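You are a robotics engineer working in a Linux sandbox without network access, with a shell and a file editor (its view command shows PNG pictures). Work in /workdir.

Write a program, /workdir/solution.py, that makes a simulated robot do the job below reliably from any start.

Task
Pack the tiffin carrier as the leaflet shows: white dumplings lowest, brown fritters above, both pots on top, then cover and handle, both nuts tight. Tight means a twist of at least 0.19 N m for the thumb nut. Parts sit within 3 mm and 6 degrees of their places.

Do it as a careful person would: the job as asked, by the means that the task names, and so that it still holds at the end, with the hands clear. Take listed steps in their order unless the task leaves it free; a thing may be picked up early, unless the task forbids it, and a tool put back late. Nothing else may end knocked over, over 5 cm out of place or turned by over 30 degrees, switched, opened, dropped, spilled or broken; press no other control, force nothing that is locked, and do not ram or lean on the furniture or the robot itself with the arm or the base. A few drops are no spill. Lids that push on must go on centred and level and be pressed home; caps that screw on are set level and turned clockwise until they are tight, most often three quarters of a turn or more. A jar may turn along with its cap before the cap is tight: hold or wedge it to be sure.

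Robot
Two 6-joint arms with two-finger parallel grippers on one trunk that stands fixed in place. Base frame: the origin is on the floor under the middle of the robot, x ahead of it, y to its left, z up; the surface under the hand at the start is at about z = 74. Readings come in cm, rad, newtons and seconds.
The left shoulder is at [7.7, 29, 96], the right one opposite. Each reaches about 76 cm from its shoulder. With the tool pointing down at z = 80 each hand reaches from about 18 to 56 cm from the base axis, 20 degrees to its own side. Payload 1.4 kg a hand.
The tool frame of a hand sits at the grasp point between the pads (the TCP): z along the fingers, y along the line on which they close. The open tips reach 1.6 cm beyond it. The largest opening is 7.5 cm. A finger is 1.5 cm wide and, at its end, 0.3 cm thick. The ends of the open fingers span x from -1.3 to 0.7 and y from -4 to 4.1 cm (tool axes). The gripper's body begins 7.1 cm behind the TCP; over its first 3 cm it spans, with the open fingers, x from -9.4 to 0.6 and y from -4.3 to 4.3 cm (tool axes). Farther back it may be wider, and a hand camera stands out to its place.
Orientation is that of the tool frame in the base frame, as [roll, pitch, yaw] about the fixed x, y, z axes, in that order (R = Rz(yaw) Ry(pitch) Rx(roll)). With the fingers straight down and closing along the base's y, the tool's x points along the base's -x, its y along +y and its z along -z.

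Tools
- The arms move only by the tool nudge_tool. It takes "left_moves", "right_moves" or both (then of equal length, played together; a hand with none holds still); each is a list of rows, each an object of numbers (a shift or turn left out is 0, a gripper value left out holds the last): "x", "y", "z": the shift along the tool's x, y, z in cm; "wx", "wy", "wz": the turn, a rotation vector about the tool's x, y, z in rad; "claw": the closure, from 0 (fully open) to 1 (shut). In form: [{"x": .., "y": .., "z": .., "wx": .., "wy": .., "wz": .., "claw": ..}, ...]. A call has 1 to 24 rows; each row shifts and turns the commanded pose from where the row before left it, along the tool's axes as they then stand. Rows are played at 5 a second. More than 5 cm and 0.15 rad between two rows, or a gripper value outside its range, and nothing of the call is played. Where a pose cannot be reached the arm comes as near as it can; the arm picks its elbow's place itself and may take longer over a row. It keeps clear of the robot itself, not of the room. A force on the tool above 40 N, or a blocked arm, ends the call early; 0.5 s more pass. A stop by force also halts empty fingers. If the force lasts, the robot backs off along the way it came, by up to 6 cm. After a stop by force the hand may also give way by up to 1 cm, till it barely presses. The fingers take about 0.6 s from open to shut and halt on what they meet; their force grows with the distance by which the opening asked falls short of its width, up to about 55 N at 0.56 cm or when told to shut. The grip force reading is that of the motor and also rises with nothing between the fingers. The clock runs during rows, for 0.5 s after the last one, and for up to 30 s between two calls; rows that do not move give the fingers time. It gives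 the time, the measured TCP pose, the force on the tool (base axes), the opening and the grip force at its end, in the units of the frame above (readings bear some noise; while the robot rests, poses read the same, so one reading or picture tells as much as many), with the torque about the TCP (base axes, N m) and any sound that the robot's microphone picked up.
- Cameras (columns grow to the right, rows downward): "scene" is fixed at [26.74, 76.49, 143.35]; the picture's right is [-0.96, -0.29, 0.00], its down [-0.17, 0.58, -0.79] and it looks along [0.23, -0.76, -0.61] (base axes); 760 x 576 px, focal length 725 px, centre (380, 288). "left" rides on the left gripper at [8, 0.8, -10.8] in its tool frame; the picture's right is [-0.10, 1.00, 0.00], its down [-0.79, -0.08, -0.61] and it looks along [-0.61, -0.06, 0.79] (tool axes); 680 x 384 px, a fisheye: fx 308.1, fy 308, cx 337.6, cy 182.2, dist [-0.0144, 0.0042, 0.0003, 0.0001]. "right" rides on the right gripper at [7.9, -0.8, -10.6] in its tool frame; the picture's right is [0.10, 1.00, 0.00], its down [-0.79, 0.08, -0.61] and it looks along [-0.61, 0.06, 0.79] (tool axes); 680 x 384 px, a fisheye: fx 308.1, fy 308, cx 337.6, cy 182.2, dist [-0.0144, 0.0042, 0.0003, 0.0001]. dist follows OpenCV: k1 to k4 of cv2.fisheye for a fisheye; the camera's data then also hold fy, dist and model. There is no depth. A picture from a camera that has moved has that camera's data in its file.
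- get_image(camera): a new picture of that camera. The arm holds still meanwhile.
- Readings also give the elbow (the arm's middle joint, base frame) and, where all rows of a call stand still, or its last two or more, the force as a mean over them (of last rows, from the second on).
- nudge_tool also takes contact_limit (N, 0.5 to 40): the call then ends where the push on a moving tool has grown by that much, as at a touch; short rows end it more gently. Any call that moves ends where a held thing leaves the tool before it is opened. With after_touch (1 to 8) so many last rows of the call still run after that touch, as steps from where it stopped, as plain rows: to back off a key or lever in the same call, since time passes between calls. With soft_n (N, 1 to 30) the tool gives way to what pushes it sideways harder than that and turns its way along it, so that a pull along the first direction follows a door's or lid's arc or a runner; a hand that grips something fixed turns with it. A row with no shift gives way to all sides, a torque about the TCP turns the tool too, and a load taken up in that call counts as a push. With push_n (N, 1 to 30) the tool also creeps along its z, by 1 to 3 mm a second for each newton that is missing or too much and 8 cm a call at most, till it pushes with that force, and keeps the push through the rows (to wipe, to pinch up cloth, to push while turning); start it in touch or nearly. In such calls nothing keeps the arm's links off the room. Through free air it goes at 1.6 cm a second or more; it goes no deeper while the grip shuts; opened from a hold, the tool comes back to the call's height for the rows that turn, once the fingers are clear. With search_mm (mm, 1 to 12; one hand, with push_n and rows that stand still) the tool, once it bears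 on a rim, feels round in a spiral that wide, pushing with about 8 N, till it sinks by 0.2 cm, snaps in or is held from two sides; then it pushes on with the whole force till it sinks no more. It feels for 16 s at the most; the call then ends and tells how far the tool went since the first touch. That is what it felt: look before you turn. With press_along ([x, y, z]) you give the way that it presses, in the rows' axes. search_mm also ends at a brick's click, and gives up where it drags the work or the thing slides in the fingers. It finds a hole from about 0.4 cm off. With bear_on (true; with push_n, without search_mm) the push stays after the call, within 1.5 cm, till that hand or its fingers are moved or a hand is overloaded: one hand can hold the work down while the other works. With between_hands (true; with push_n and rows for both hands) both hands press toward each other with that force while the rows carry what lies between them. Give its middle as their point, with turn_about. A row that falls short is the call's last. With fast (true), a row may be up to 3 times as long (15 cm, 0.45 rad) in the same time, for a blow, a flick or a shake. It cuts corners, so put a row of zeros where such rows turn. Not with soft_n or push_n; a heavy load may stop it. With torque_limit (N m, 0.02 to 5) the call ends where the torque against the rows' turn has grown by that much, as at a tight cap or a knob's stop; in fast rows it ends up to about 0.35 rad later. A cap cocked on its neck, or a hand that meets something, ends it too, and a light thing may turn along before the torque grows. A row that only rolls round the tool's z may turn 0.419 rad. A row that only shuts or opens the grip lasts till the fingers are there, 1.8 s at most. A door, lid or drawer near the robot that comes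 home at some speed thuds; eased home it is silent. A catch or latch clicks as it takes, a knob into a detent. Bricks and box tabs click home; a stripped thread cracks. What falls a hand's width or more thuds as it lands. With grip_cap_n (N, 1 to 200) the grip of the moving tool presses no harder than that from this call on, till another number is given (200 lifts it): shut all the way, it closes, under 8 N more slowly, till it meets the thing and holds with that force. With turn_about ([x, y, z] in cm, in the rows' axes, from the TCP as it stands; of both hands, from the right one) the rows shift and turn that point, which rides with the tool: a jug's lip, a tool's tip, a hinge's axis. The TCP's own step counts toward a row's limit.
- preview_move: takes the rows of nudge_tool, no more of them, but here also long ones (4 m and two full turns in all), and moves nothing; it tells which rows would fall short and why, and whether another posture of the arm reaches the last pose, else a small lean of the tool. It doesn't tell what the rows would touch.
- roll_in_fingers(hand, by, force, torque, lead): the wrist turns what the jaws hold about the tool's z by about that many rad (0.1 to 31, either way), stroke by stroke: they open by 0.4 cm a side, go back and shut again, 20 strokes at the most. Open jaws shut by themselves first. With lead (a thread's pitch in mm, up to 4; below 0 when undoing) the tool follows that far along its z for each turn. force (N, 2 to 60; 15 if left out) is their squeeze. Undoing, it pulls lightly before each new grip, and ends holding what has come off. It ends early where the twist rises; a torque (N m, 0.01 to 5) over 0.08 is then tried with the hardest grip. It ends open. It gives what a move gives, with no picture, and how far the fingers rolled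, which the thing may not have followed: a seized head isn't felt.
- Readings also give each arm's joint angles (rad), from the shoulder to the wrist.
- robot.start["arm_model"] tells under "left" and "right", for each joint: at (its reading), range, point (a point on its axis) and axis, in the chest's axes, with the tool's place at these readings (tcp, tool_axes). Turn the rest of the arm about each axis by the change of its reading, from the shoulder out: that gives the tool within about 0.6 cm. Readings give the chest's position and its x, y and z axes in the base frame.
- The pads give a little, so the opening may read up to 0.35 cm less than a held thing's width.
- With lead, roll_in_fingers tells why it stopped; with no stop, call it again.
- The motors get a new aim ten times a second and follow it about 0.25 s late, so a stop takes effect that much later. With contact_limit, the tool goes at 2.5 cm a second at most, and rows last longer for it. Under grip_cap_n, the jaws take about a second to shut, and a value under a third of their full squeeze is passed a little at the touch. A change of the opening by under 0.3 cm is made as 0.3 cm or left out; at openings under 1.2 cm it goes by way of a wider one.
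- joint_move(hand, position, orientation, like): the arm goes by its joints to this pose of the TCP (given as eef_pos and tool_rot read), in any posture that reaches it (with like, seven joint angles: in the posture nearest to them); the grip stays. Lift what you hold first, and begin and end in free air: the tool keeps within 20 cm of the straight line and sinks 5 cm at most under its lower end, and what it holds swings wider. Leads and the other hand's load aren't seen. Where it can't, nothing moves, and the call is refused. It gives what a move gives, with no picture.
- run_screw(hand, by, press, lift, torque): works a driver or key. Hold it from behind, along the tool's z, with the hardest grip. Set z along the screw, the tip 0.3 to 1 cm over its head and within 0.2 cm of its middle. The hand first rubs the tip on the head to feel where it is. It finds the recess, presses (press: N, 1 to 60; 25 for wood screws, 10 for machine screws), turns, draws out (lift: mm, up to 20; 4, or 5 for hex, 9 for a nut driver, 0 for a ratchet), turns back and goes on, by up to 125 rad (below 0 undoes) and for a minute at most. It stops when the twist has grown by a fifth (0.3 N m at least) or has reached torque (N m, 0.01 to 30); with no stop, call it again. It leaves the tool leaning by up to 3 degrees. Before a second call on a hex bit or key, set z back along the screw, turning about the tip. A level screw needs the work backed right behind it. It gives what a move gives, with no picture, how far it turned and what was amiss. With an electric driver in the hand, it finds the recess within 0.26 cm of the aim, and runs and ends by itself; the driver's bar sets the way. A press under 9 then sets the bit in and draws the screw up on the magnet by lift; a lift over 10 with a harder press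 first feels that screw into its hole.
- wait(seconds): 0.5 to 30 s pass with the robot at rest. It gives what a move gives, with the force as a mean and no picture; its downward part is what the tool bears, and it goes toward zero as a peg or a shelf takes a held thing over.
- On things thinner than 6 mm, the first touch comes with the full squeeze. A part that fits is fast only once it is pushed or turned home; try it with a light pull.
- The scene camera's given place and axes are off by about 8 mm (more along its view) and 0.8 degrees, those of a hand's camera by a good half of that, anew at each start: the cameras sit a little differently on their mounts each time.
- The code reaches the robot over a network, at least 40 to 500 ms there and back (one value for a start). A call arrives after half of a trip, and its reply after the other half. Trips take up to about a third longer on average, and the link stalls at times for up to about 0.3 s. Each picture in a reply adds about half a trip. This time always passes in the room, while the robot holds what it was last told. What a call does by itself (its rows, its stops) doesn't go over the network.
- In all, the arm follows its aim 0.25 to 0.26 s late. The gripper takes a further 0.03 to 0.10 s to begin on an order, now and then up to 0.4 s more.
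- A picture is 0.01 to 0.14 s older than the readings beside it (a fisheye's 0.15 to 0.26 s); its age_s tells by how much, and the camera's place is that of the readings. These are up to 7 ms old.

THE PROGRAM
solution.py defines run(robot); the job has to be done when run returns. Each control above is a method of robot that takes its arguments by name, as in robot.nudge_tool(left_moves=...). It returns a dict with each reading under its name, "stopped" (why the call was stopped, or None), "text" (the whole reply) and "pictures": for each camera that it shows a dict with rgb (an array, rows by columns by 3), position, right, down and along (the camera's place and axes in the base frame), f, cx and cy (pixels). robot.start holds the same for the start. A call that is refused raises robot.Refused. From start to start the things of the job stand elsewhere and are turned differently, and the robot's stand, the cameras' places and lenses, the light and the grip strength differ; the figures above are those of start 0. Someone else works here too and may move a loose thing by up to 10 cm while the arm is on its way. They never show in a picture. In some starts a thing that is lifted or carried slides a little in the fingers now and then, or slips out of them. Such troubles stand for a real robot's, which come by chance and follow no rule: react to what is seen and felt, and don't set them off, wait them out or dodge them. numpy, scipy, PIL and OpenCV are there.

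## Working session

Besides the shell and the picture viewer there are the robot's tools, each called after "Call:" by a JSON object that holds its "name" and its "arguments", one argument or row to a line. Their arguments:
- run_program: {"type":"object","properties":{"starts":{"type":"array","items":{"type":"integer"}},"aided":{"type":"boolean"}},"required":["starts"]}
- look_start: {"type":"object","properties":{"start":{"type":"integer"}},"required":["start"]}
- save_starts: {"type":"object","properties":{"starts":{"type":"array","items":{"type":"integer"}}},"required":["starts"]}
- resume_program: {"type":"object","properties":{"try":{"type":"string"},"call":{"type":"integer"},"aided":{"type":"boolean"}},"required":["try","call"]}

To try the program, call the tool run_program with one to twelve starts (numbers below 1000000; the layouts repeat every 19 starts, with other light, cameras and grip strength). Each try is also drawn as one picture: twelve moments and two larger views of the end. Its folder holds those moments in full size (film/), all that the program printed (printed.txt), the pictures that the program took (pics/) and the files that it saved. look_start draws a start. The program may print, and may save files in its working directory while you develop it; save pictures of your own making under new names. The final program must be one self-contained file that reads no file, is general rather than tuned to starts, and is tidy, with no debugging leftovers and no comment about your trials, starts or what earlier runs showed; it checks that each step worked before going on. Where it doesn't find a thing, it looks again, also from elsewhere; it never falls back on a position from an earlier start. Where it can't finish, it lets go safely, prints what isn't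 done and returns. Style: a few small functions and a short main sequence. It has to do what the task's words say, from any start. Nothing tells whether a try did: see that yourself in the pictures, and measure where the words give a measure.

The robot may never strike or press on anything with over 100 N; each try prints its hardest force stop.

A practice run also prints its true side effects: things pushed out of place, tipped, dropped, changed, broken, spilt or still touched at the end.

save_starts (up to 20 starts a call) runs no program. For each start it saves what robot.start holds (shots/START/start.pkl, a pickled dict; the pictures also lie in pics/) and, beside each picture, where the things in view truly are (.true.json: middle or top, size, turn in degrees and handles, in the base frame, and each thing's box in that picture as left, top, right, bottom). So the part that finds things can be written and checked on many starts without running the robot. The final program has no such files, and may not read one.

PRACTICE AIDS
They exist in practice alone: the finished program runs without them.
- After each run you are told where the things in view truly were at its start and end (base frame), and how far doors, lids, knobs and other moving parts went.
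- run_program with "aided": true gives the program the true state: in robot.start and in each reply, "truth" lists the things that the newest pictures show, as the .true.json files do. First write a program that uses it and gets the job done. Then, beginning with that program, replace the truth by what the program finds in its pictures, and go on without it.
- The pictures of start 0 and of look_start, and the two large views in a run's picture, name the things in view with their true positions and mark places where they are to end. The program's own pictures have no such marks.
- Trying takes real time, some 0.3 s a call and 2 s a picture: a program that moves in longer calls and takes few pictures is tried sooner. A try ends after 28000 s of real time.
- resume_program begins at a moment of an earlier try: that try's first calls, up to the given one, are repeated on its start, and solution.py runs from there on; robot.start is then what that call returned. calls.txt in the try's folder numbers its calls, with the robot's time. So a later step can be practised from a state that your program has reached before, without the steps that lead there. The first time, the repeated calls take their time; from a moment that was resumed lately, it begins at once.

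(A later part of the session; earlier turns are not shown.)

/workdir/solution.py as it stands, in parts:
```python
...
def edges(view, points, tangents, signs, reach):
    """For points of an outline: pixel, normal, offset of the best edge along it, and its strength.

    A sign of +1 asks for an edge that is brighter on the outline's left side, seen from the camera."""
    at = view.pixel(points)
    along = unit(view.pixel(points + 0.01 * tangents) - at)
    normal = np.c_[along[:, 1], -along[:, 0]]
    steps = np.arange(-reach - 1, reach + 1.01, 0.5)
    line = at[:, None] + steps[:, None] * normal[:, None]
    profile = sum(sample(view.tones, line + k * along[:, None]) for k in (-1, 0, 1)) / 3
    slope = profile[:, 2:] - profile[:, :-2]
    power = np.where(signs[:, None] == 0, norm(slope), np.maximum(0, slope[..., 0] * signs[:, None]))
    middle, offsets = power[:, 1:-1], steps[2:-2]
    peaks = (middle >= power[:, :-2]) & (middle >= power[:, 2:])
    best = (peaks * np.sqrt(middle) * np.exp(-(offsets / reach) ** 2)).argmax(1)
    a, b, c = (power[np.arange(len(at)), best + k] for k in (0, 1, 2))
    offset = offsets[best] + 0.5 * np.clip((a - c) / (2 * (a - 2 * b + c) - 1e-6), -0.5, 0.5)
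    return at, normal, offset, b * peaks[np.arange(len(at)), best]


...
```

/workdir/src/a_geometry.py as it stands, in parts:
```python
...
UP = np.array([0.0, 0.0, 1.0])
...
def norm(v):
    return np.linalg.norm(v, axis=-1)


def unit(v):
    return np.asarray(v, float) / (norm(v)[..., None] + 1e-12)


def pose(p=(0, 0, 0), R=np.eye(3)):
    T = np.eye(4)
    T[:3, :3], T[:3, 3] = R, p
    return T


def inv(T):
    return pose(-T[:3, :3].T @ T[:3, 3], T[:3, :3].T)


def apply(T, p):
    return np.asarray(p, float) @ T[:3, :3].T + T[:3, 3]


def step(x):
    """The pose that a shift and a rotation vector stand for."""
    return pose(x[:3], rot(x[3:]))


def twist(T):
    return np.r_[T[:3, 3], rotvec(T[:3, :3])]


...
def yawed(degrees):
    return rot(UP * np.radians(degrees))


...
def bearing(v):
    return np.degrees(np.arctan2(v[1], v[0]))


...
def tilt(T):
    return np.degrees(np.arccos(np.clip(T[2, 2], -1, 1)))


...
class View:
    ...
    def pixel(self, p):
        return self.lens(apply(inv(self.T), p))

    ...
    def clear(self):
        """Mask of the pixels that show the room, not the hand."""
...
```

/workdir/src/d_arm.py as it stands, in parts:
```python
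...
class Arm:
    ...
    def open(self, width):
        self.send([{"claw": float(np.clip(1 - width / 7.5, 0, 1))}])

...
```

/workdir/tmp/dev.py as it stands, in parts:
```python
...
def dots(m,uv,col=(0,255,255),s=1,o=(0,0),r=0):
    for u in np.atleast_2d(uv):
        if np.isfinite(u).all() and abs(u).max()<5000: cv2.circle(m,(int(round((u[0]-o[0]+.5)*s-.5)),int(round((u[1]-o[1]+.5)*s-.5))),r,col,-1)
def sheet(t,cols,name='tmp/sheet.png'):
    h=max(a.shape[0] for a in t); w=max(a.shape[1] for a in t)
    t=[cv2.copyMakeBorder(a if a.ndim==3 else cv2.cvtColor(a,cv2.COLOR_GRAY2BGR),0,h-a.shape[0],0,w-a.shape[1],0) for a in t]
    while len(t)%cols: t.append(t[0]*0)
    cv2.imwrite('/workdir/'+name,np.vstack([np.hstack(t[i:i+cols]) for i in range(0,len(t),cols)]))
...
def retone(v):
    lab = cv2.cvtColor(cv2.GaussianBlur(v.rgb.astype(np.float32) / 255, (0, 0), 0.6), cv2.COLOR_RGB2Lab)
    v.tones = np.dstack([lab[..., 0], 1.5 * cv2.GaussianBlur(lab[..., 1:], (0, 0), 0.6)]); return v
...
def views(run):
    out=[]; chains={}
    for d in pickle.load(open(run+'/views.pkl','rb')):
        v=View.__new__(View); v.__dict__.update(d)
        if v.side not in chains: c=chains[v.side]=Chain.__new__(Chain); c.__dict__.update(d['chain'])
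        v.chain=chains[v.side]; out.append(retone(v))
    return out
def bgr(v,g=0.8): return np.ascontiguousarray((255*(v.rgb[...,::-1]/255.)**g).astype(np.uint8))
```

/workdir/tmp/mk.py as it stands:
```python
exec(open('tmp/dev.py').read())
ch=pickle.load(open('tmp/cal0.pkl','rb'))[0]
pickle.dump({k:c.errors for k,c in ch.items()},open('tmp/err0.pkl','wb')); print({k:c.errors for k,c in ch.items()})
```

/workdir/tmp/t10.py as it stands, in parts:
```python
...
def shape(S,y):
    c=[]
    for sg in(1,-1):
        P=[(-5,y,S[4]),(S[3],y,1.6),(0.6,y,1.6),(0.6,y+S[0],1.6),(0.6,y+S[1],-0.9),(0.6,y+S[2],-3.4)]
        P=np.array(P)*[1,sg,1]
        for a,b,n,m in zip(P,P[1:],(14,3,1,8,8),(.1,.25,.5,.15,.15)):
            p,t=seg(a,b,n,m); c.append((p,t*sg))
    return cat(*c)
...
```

View /workdir/tmp/sheet.png

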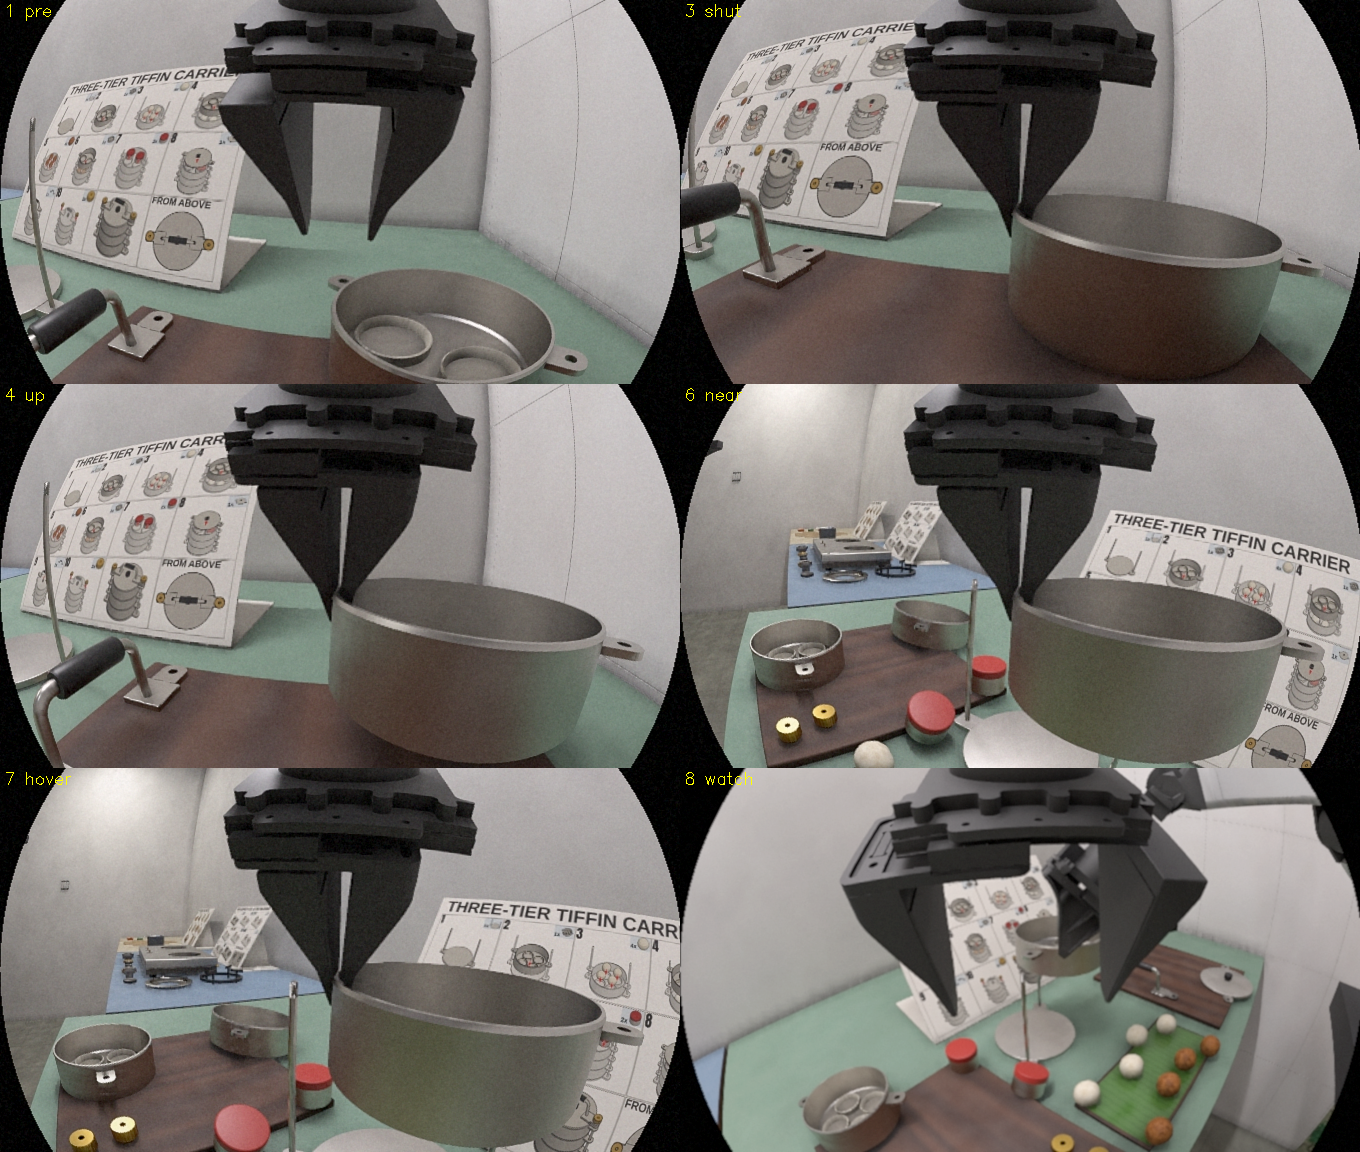

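```bash
cd /workdir; python - <<'E'
exec(open('tmp/dev.py').read())
V=views('runs/007_start0')
a=bgr(V[7])[::-1,::-1][170:384,270:670]; b=bgr(V[1])[::-1,::-1][220:384,270:670]
sheet([cv2.resize(x,None,fx=3,fy=3,interpolation=cv2.INTER_CUBIC) for x in (a,b)],1)
E
```

```text
(no output)
```

View /workdir/tmp/sheet.png

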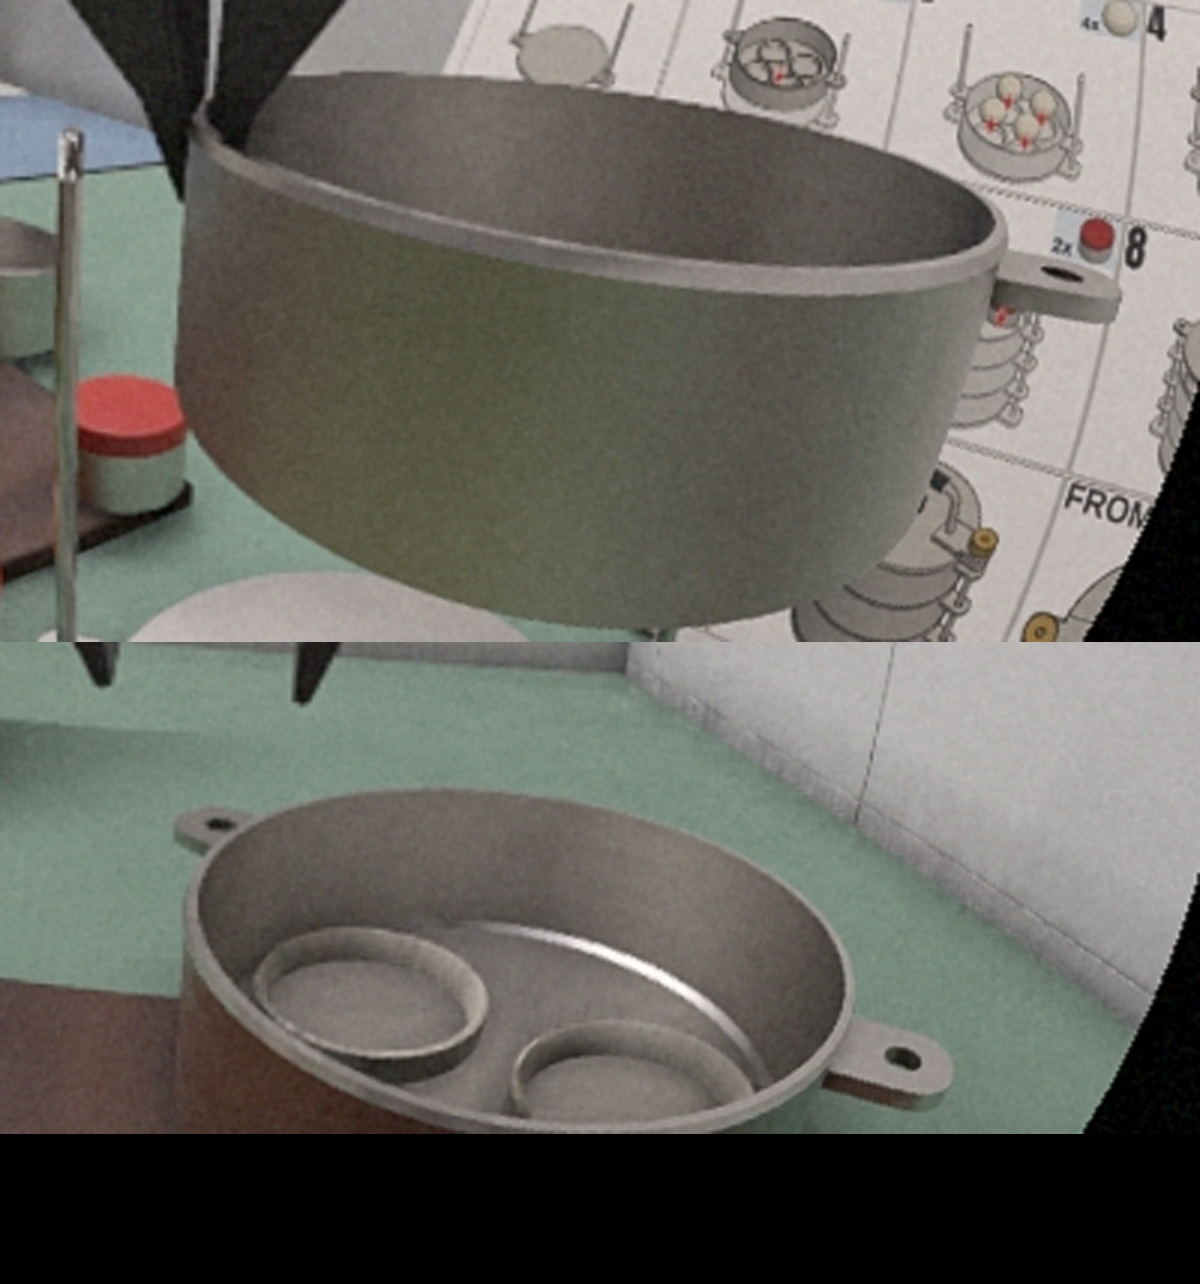

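```bash
cd /workdir; cat > src/b_edges.py <<'E'


# ---------------------------------------------------------------- outlines of the things
# An outline has one row a point: place, tangent, and the sign of its edge (0: either way).

def ring(r, z, at=(0, 0), n=48, arc=(0, 360), sign=0):
    a = np.radians(arc[0] + (np.arange(n) + 0.5) / n * (arc[1] - arc[0]))
    out = np.c_[np.cos(a), np.sin(a), 0 * a]
    return np.c_[[*at, z] + r * out, np.cross(UP, out), np.full(n, sign)]


def stroke(a, b, n=4, sign=0):
    a, b = np.array(a, float), np.array(b, float)
    return np.c_[a + (np.arange(n)[:, None] + 0.5) / n * (b - a), np.tile(unit(b - a), (n, 1)), np.full(n, sign)]


def facing(outline, eye, slope=0.0):
    """The part of a level outline whose outer side, rising inward by a slope, is turned to the eye."""
    normal = np.cross(outline[:, 3:6], UP) + slope * UP
    return outline[(normal * unit(eye - outline[:, :3])).sum(1) > 0.05]


def flanks(a, b, r, eye, n=4, sign=0):
    """The two edges of a round bar."""
    lines = np.r_[stroke(a, b, n, sign), stroke(b, a, n, sign)]
    sight = np.cross(lines[:, 3:6], eye - lines[:, :3])
    slant = np.minimum(r / norm(sight), 1)[:, None]
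    lines[:, :3] += r * (np.sqrt(1 - slant ** 2) * unit(sight) + slant * unit(np.cross(sight, lines[:, 3:6])))
    return lines


def both(outline):
    """An outline, and the same turned half round."""
    return np.r_[outline, outline * [-1, -1, 1, -1, -1, 1, 1]]


def past(outline, eye, r, low, high):
    """The part of an outline that a tube round the z axis does not hide."""
    p, d = outline[:, :3], eye - outline[:, :3]
    a, b, c = (d[:, :2] ** 2).sum(1), (p[:, :2] * d[:, :2]).sum(1), (p[:, :2] ** 2).sum(1) - r * r
    root = np.sqrt(np.maximum(b * b - a * c, 0))
    t = np.array([-b - root, -b + root]) / a
    z = p[:, 2] + t * d[:, 2]
    return outline[~((root > 0) & (t > 0) & (t < 1) & (z > low) & (z < high)).any(0)]


def lugs(top, eye, thick=0.4, half=1.13, end=9.5, root=7.2, hole=0.38):
    def rim(z):
        return both(np.r_[stroke([root, -half, z], [end - 1, -half, z]), stroke([end - 1, half, z], [root, half, z]),
                          ring(1, z, (end - 1, 1 - half), 5, (-90, 0)), ring(1, z, (end - 1, half - 1), 5, (0, 90))])
    return np.r_[rim(top), facing(rim(top - thick), eye), both(ring(hole, top, (ROD, 0), 12))]


ROD = 8.4


# ---------------------------------------------------------------- fitting outlines to edges

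def sample(image, pixel):
    flat = pixel.reshape(-1, pixel.shape[-2], 2).astype(np.float32)
    return cv2.remap(image, flat, None, cv2.INTER_LINEAR).reshape(pixel.shape[:-1] + image.shape[2:])


def edges(view, points, tangents, signs, reach):
    """For points of an outline: pixel, normal, offset of the best edge along it, and its strength.

    A sign of +1 asks for an edge that is brighter on the outline's left side, seen from the camera."""
    at = view.pixel(points)
    along = unit(view.pixel(points + 0.01 * tangents) - at)
    normal = np.c_[along[:, 1], -along[:, 0]]
    steps = np.arange(-reach - 1, reach + 1.01, 0.5)
    line = at[:, None] + steps[:, None] * normal[:, None]
    profile = sum(sample(view.tones, line + k * along[:, None]) for k in (-1, 0, 1)) / 3
    slope = profile[:, 2:] - profile[:, :-2]
    power = np.where(signs[:, None] == 0, norm(slope), np.maximum(0, slope[..., 0] * signs[:, None]))
    middle, offsets = power[:, 1:-1], steps[2:-2]
    peaks = (middle >= power[:, :-2]) & (middle >= power[:, 2:])
    best = (peaks * np.sqrt(middle) * np.exp(-(offsets / reach) ** 2)).argmax(1)
    a, b, c = (power[np.arange(len(at)), best + k] for k in (0, 1, 2))
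    offset = offsets[best] + 0.5 * np.clip((a - c) / (2 * (a - 2 * b + c) - 1e-6), -0.5, 0.5)
    return at, normal, offset, b * peaks[np.arange(len(at)), best]
E
cat > tmp/tune.py <<'E'
exec(open('tmp/dev.py').read())
def tune(shape,dims,groups,reaches=(5,3,2,2,1.5),free=None,quiet=False):
    """groups: list of [T,[views]]; dims dict; shape(eye,**dims)."""
    keys=list(free if free is not None else dims); dims=dict(dims)
    for r in reaches:
        obs=[]
        for g,(T,vs) in enumerate(groups):
            for v in vs:
                if not hasattr(v,'mask') or v.mask is None: v.mask=v.clear()
                eye=apply(inv(T),v.T[:3,3]); o=shape(eye,**dims)
                if not len(o): continue
                P=apply(T,o[:,:3]); at,n,off,w=edges(v,P,o[:,3:6]@T[:3,:3].T,o[:,6],r)
                ok=(sample(v.mask,at[None])[0]>0)&(w>1.5)
                if ok.sum()<4: continue
                cols=np.zeros((len(o),len(keys)+6*len(groups)))
                for j,k in enumerate(keys):
                    o2=shape(eye,**{**dims,k:dims[k]+1e-5})
                    if len(o2)==len(o): cols[:,j]=((v.pixel(apply(T,o2[:,:3]))-at)*n).sum(1)/1e-5
                for j in range(6): cols[:,len(keys)+6*g+j]=((v.pixel(apply(T@step(np.eye(6)[j]*1e-5),o[:,:3]))-at)*n).sum(1)/1e-5
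                obs.append((cols[ok],off[ok]))
        J=np.concatenate([o[0] for o in obs]); y=np.concatenate([o[1] for o in obs]); x=np.zeros(J.shape[1])
        for _ in range(10):
            w=1/(1+((y-J@x)/(r/4))**2); A=J.T@(J*w[:,None])+np.eye(len(x))*3; x=np.linalg.solve(A,J.T@(w*y))
        for j,k in enumerate(keys): dims[k]+=x[j]
        for g in range(len(groups)): groups[g][0]=groups[g][0]@step(x[len(keys)+6*g:][:6])
    sd=np.sqrt(np.diag(np.linalg.inv(A)))*.5
    if not quiet: print({k:(round(float(dims[k]),3),round(float(s),3)) for k,s in zip(keys,sd)},'med',np.median(abs(y-J@x)).round(2),len(y))
    return dims
def show(shape,T,v,s=3,pad=15,size=None,**dims):
    o=shape(apply(inv(T),v.T[:3,3]),**dims); px=v.pixel(apply(T,o[:,:3]))
    a=np.clip(px.min(0)-pad,0,None).astype(int); b=np.clip(px.max(0)+pad,0,[680,384]).astype(int)
    if (b-a).min()<4: return np.zeros((10,10,3),np.uint8)
    if size: s=min(size[0]/(b-a)[0],size[1]/(b-a)[1])
    m=cv2.resize(bgr(v)[a[1]:b[1],a[0]:b[0]],None,fx=s,fy=s,interpolation=cv2.INTER_CUBIC); dots(m,px,s=s,o=a,r=1); return np.ascontiguousarray(m[::-1,::-1])
def old():
    ch,V,W,X,P=pickle.load(open('tmp/cal0.pkl','rb')); return [retone(v) for v in V+W+X]
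def close(A,p,d=32,e=.3): return [v for v in A if norm(v.T[:3,3]-p)<d and unit(v.T[:3,3]-p)[2]>e and sample(v.clear(),v.pixel(np.array(p,float))[None,None])[0,0]]
E
cat > tmp/t14.py <<'E'
exec(open('tmp/tune.py').read())
def tier(eye,rt=6.8,rb=7.05,zb=4.35,rw=6.95,z0=0.0,rz=6.9,top=3.8,thick=.4,half=1.13,end=9.5,hole=.38):
    return np.r_[ring(rt,4.6,n=72),facing(ring(rb,zb,n=72),eye,1),facing(ring(rz,z0,n=72),eye),flanks([0,0,.4],[0,0,4.2],rw,eye,6),past(lugs(top,eye,thick,half,end,hole=hole),eye,7.05,0,4.6)]
V=views('runs/007_start0'); A=old()
G=[[pose([67.1,-50.5,75.2],yawed(49)),[V[1]]],[pose([67.6,-50.5,75.2],yawed(53)),[V[3]]],[pose([63.9,-49.8,79.2],yawed(53)),[V[4]]],[pose([57.1,-50.3,88.7],yawed(53)),[V[5]]],[pose([65.1,-9,88.3],yawed(102)),[V[7]]]]
G+=[[pose([46.2,24.5,75.2],yawed(-86)),close(A,[46.2,24.5,79],35)],[pose([67.1,-50.5,75.2],yawed(49)),close(A,[67.1,-50.5,79],40)]]
print([len(g[1]) for g in G])
d=dict(rt=6.8,rb=7.05,zb=4.35,rw=6.95,z0=0.0,rz=6.9,top=3.8,thick=.4,half=1.13,end=9.5,hole=.38)
tune(tier,d,G,(12,8,5,3,2),free=[])
d=tune(tier,d,G,(3,3,2,2,2,1.5,1.5))
for T,vs in G: print(T[:3,3],bearing(T[:3,0]),tilt(T), twist(inv(vs[0].hand)@T))
sheet([show(tier,G[k][0],G[k][1][0],size=(680,400),**d) for k in (0,1,3,4,5,6)],2)
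E
python tmp/t14.py
```

```text
[1, 1, 1, 1, 1, 11, 3]
{} med 0.39 3192
{'rt': (6.756, 0.003), 'rb': (7.082, 0.003), 'zb': (4.412, 0.003), 'rw': (6.988, 0.004), 'z0': (0.107, 0.009), 'rz': (6.999, 0.007), 'top': (3.774, 0.004), 'thick': (0.389, 0.005), 'half': (1.117, 0.004), 'end': (9.531, 0.006), 'hole': (0.344, 0.004)} med 0.27 3116
[ 67.09 -50.57  74.88] 49.032386123416174 0.7557213645730608 [ 5.59 -6.89  9.33 -1.07 -2.19  0.42]
[ 67.59 -50.42  74.85] 52.96028916005451 0.6888901595305261 [ 2.61 -6.75  3.66 -1.15 -2.16  0.45]
[ 63.9  -49.74  79.05] 53.217163597358805 3.1840565293893213 [ 2.6  -6.74  3.65 -1.15 -2.16  0.45]
[ 57.25 -50.29  88.63] 52.874779944953715 1.3241092058757866 [ 2.61 -6.75  3.67 -1.15 -2.16  0.45]
[65.5  -9.33 88.16] 101.69469078673382 0.20899607978862023 [ 2.62 -6.74  3.67 -1.15 -2.16  0.45]
[46.4  24.47 75.15] -86.05271552689622 0.4492282099180918 [ 0.19 -2.02 25.13  1.91 -2.31 -0.17]
[ 67.14 -50.66  74.84] 48.75576691171286 0.8090975423334229 [ -5.83 -20.83  16.56  -1.15  -2.44   0.26]
```

View /workdir/tmp/sheet.png

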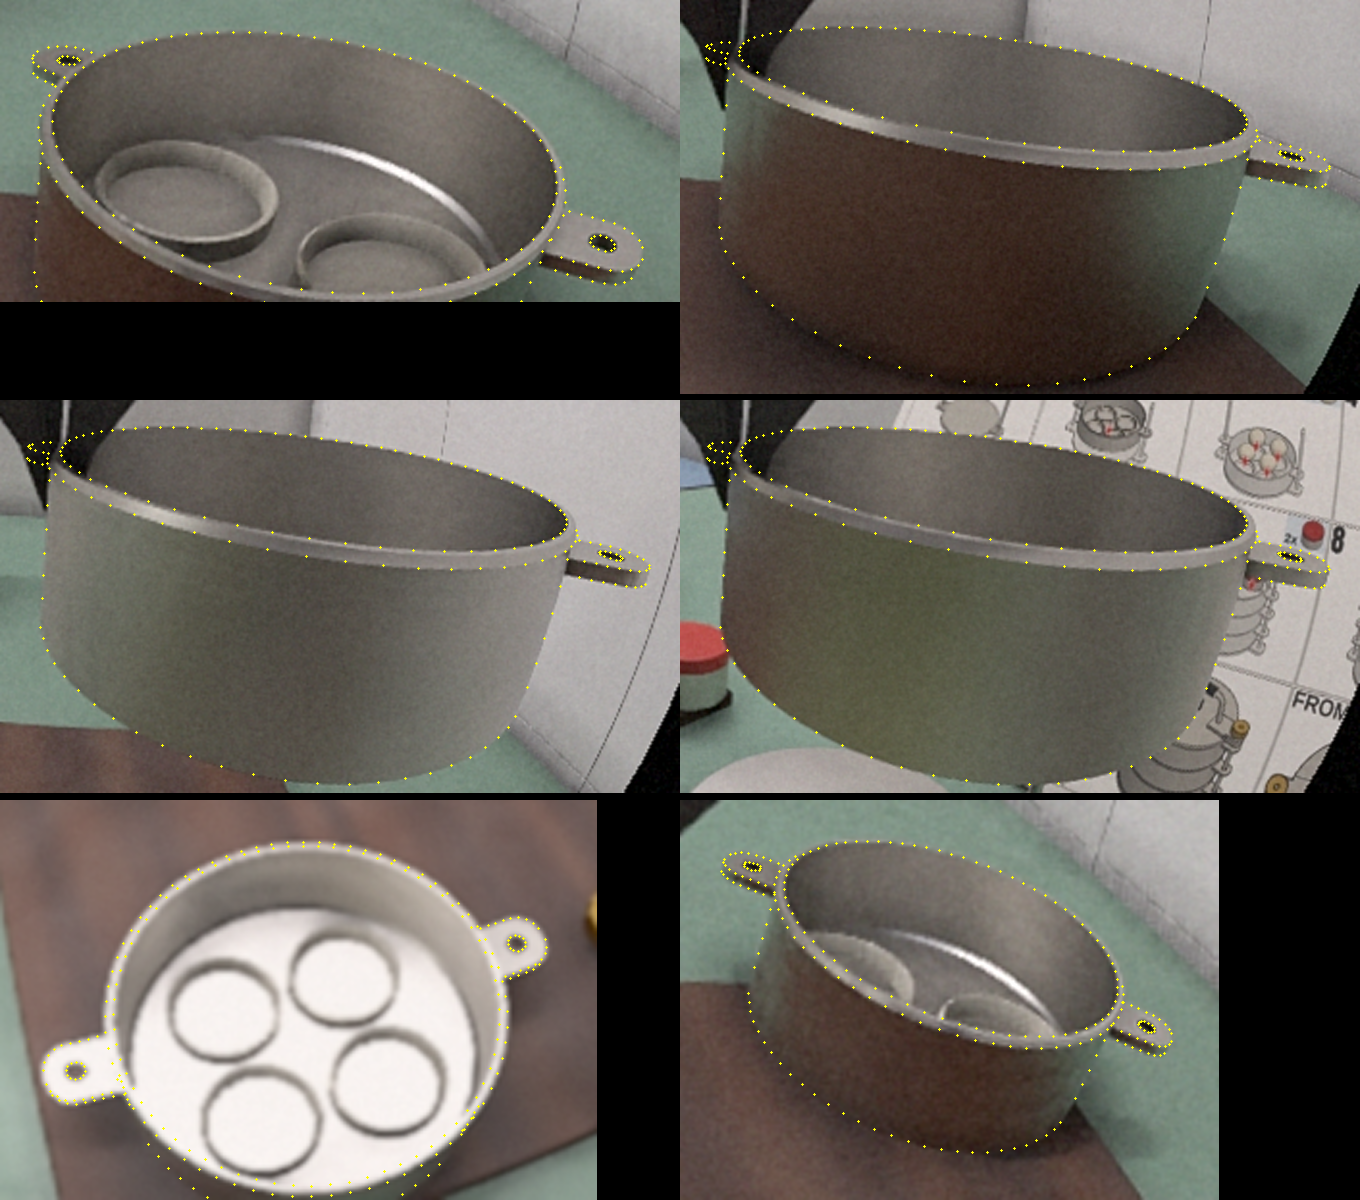

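```bash
cd /workdir; cat > tmp/t15.py <<'E'
exec(open('tmp/tune.py').read())
A=old()
def crop(v,p,r,size=330):
    c=v.pixel(np.array(p,float)); h=int(r/norm(v.T[:3,3]-p)*308)+2
    m=cv2.getRectSubPix(bgr(v),(2*h,2*h),tuple(map(float,c))); return np.ascontiguousarray(cv2.resize(m,(size,size),interpolation=cv2.INTER_CUBIC)[::-1,::-1])
t=[]
for p,r in (([66.3,-18.5,90],2.5),([64.3,-1.9,75.5],4),([42.8,-45.3,76.4],8),([60.1,-30.3,78],10)):
    vs=sorted(close(A,np.array(p),45,-1),key=lambda v:norm(v.T[:3,3]-p))
    t+=[crop(v,np.array(p),r) for v in vs[:7:2]]
sheet(t,4)
E
python tmp/t15.py
```

```text
(no output)
```

View /workdir/tmp/sheet.png

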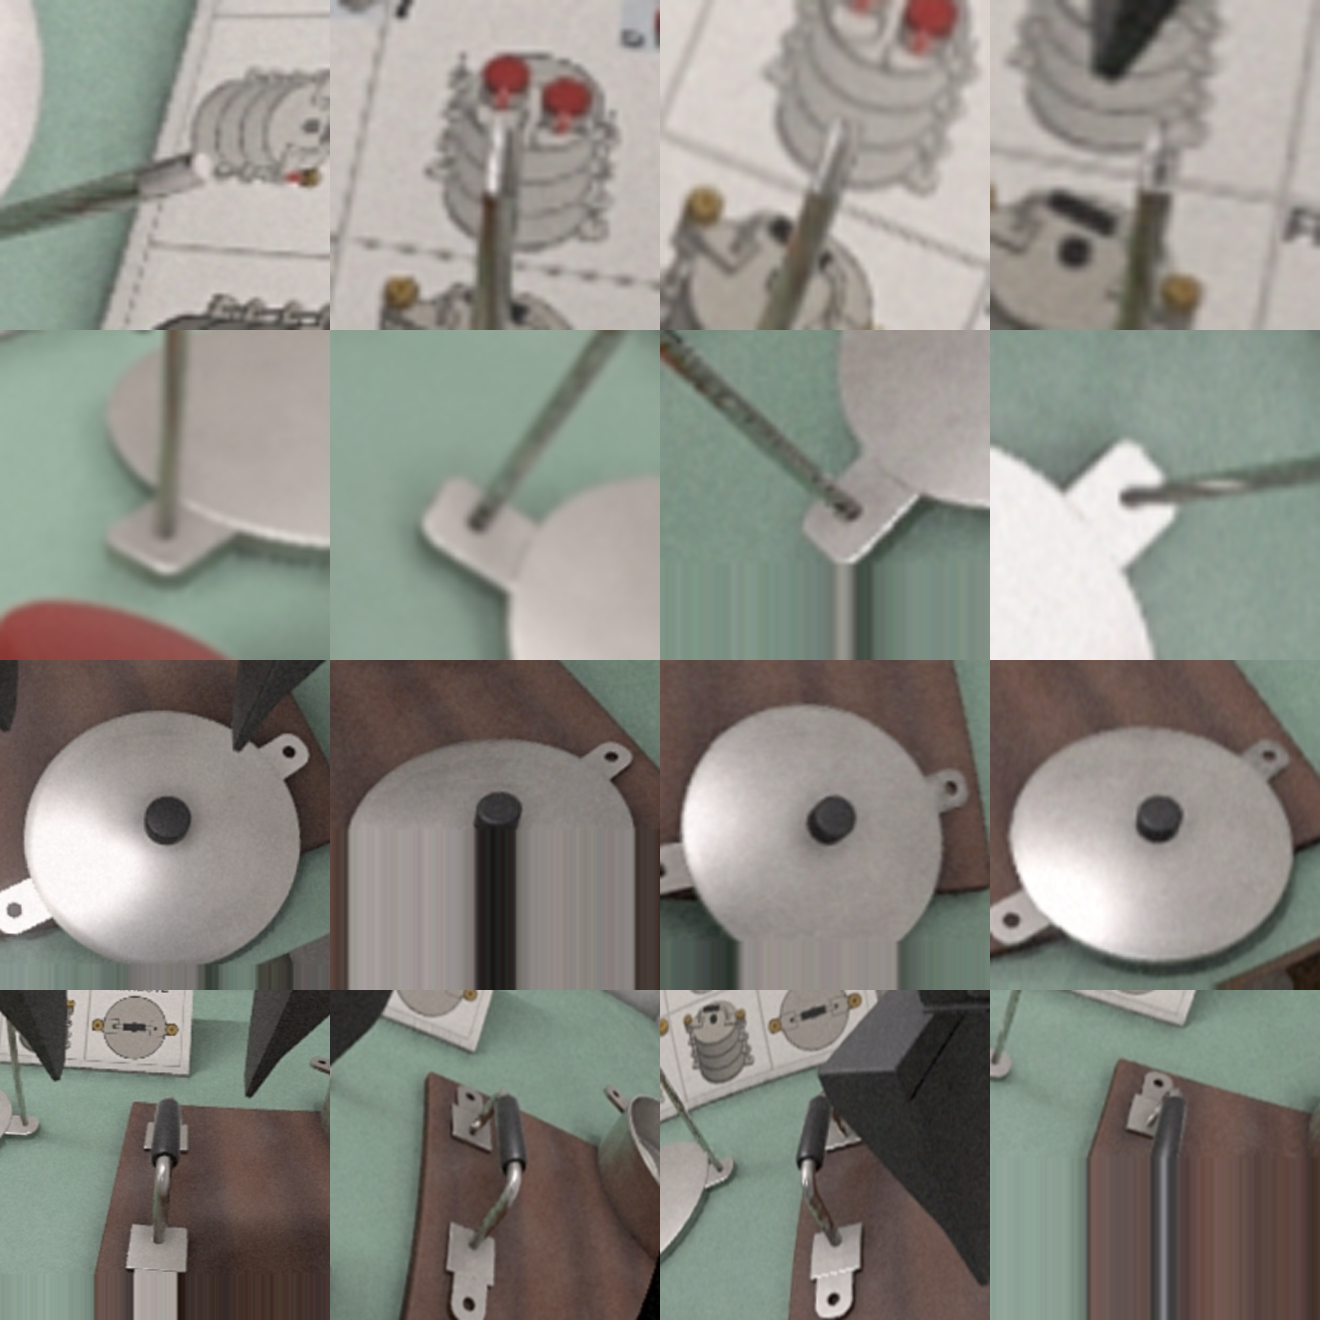

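```bash
cd /workdir; python - <<'E'
import re
s=open('src/b_edges.py').read()
a=s.index('def lugs('); b=s.index('ROD = 8.4')
s=s[:a]+'''def lugs(z, half=1.12, end=9.53, corner=1.0):
    x = end - corner
    return both(np.r_[stroke([7.2, -half, z], [x, -half, z]), stroke([x, half, z], [7.2, half, z]),
                      ring(corner, z, (x, corner - half), 4, (-90, 0)), ring(corner, z, (x, half - corner), 4, (0, 90)),
                      stroke([end, -0.4, z], [end, 0.4, z], 2)])


def eyelets(top, low, eye):
    return np.r_[lugs(top), facing(lugs(low), eye), both(ring(0.35, top, (ROD, 0), 12))]


'''+s[b:]
open('src/b_edges.py','w').write(s)
E
cat > tmp/t16.py <<'E'
exec(open('tmp/tune.py').read())
A=old(); t=[]
def carrier(eye,r=7.05,half=1.3,end=9.5,corner=.4,rod=.28,x=8.4,top=.4):
    plate=ring(r,top,n=72); plate=plate[abs(plate[:,1])>1.6]
    return np.r_[plate,lugs(top,half,end,corner),flanks([x,0,1],[x,0,16.5],rod,eye,24),flanks([-x,0,1],[-x,0,16.5],rod,eye,24)]
G=[[pose([65.3,-10.2,74],yawed(-83)),close(A,[65.3,-10.2,80],40)]]
d=dict(r=7.05,half=1.3,end=9.5,corner=.4,rod=.28,x=8.4,top=.4)
tune(carrier,d,G,(6,4,3),free=[]); d=tune(carrier,d,G,(3,2,2,1.5,1.5),free='r half end corner rod x'.split()); T=G[0][0]; print(T[:3,3],bearing(T[:3,0]),tilt(T),len(G[0][1]))
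t+=[show(carrier,T,v,size=(450,400),**d) for v in G[0][1][::9][:3]]
def cover(eye,r=7.0,z=.4,rk=1.1,zk=2.4,zl=1.5,top=.4,low=0):
    plate=ring(r,z,n=72); plate=plate[abs(plate[:,1])>1.4]
    return np.r_[plate,eyelets(top,low,eye),facing(ring(rk,zk,n=24),-eye*[1,1,-1]),facing(ring(rk,zl,n=24),eye),flanks([0,0,1.6],[0,0,2.2],rk,eye,2)]
G=[[pose([42.8,-45.3,75.2],yawed(105)),close(A,[42.8,-45.3,77],40)]]
d=dict(r=7.0,z=.4,rk=1.1,zk=2.4,zl=1.5,top=.4,low=0)
tune(cover,d,G,(6,4,3),free=[]); d=tune(cover,d,G,(3,2,2,1.5,1.5),free='r z rk zk zl low'.split()); T=G[0][0]; print(T[:3,3],bearing(T[:3,0]),tilt(T),len(G[0][1]))
t+=[show(cover,T,v,size=(450,400),**d) for v in G[0][1][::2][:3]]
def handle(eye,zb=4.8,rb=.78,lb=3,top=.3,low=0,hw=1.6,x0=3.6,x1=6.7,zf=.3,xl=4.45,rl=.4):
    foot=both(np.r_[stroke([x0,-hw,zf],[x1,-hw,zf]),stroke([x1,hw,zf],[x0,hw,zf]),stroke([x0,hw,zf],[x0,-hw,zf])])
    return np.r_[eyelets(top,low,eye),foot,flanks([-2.6,0,zb],[2.6,0,zb],rb,eye,10),flanks([xl,0,.8],[xl,0,3.4],rl,eye),flanks([-xl,0,.8],[-xl,0,3.4],rl,eye)]
G=[[pose([60.1,-30.3,75.2],yawed(0)),close(A,[60.1,-30.3,77],40)]]
d=dict(zb=4.8,rb=.78,top=.3,low=0,hw=1.6,x0=3.6,x1=6.7,zf=.3,xl=4.45,rl=.4)
tune(handle,d,G,(6,4,3),free=[]); d=tune(handle,d,G,(3,2,2,1.5,1.5),free='zb rb low hw x0 zf xl rl'.split()); T=G[0][0]; print(T[:3,3],bearing(T[:3,0]),tilt(T),len(G[0][1]))
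t+=[show(handle,T,v,size=(450,400),**d) for v in sorted(G[0][1],key=lambda v:-abs(v.T[1,3]+30))[:3]]
sheet(t,3)
E
python tmp/t16.py
```

```text
{} med 0.27 4116
{'r': (7.059, 0.002), 'half': (1.266, 0.006), 'end': (9.524, 0.008), 'corner': (0.939, 0.03), 'rod': (0.27, 0.001), 'x': (8.399, 0.002)} med 0.25 4072
[ 65.23 -10.3   73.97] -83.15048518360332 0.8911599925924628 29
{} med 0.37 877
{'r': (7.028, 0.004), 'z': (0.462, 0.013), 'rk': (1.063, 0.008), 'zk': (2.289, 0.021), 'zl': (1.255, 0.032), 'low': (0.391, 0.026)} med 0.21 875
[ 42.75 -45.35  75.22] 104.79397326946712 0.8512221662503311 7
{} med 0.4 950
{'zb': (4.594, 0.013), 'rb': (0.733, 0.005), 'low': (0.316, 0.016), 'hw': (1.589, 0.007), 'x0': (3.593, 0.011), 'zf': (0.243, 0.011), 'xl': (4.386, 0.015), 'rl': (0.364, 0.007)} med 0.26 923
[ 60.08 -30.35  75.15] -0.6680509072043267 1.0308633879380906 10
```

View /workdir/tmp/sheet.png

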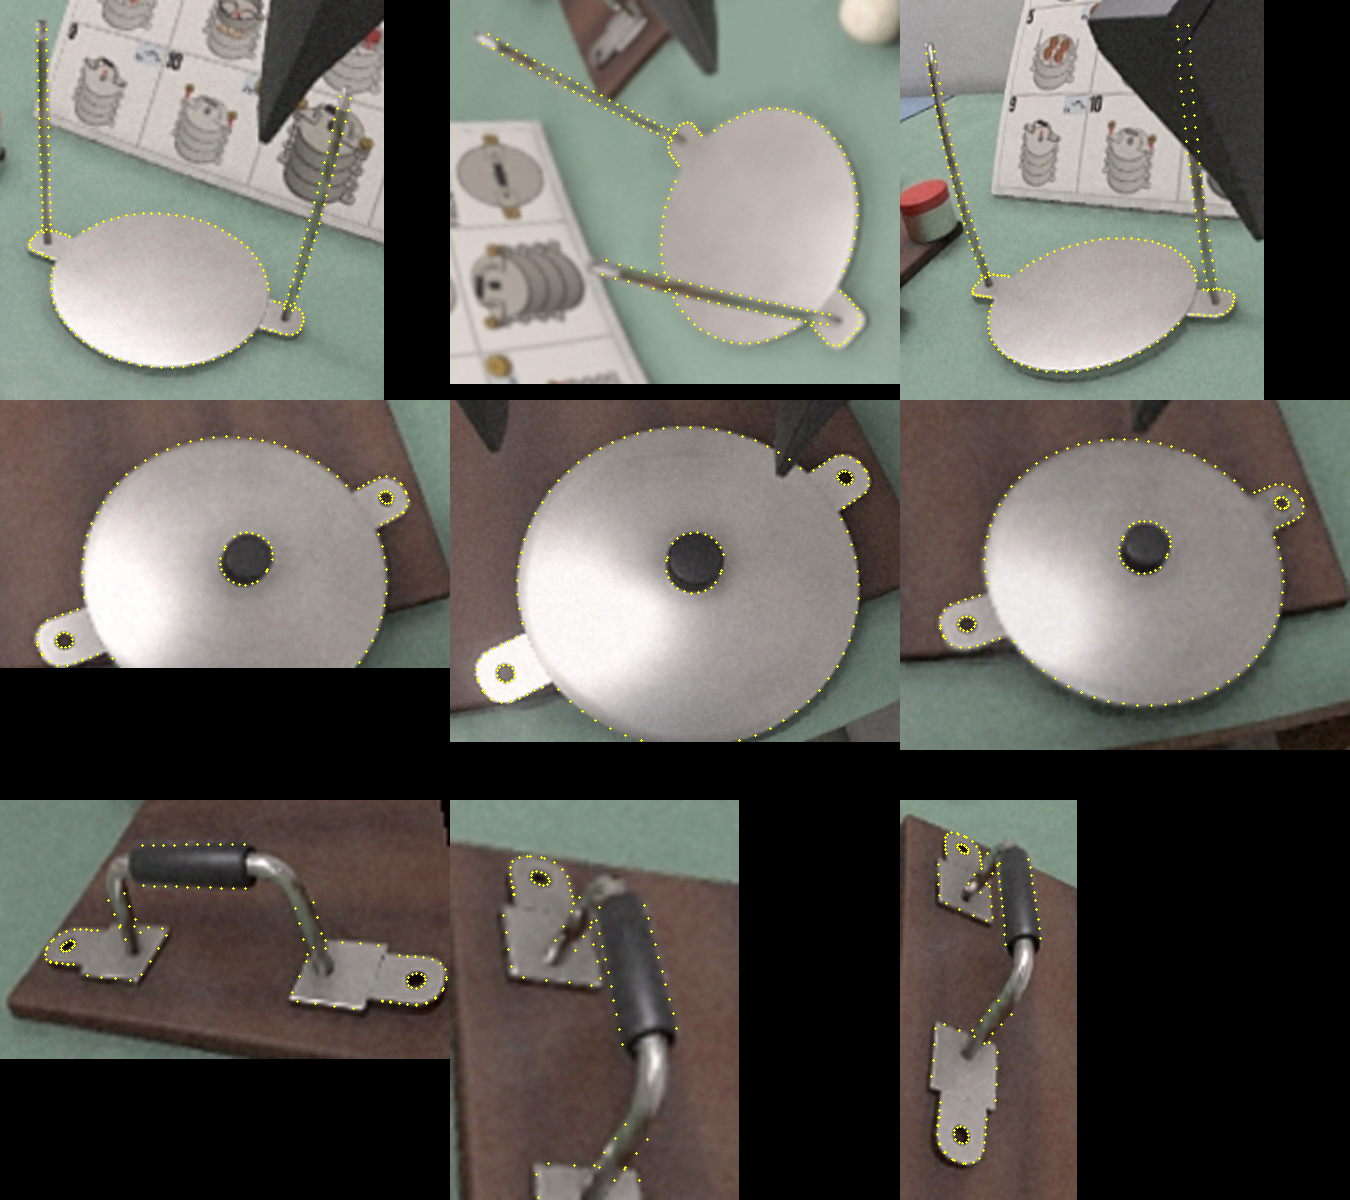

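```bash
cd /workdir; sed -i 's/tilt(T),len/np.degrees(T[:2,2]),len/' tmp/t16.py; python tmp/t16.py | grep '^\['; cat > tmp/t17.py <<'E'
exec(open('tmp/tune.py').read())
A=old()
def crop(v,p,r,size=220):
    c=v.pixel(np.array(p,float)); h=int(r/norm(v.T[:3,3]-p)*308)+2
    m=cv2.getRectSubPix(bgr(v),(2*h,2*h),tuple(map(float,c))); return np.ascontiguousarray(cv2.resize(m,(size,size),interpolation=cv2.INTER_CUBIC)[::-1,::-1])
t=[]
for p,r in (([68.8,9.4,77],3.6),([58.3,5.4,76.5],3.6),([48.7,-6.4,76.4],2.6),([42.3,-6.4,76.4],2.6),([46.5,11.5,76],4)):
    vs=sorted(close(A,np.array(p),45,-1),key=lambda v:norm(v.T[:3,3]-p))
    t+=[crop(v,np.array(p),r) for v in vs[:18:3]]
sheet(t,6)
E
python tmp/t17.py
```

```text
[ 65.23 -10.3   73.97] -83.15048518360332 [0.88 0.16] 29
[ 42.75 -45.35  75.22] 104.79397326946712 [0.83 0.19] 7
[ 60.08 -30.35  75.15] -0.6680509072043267 [1.02 0.15] 10
```

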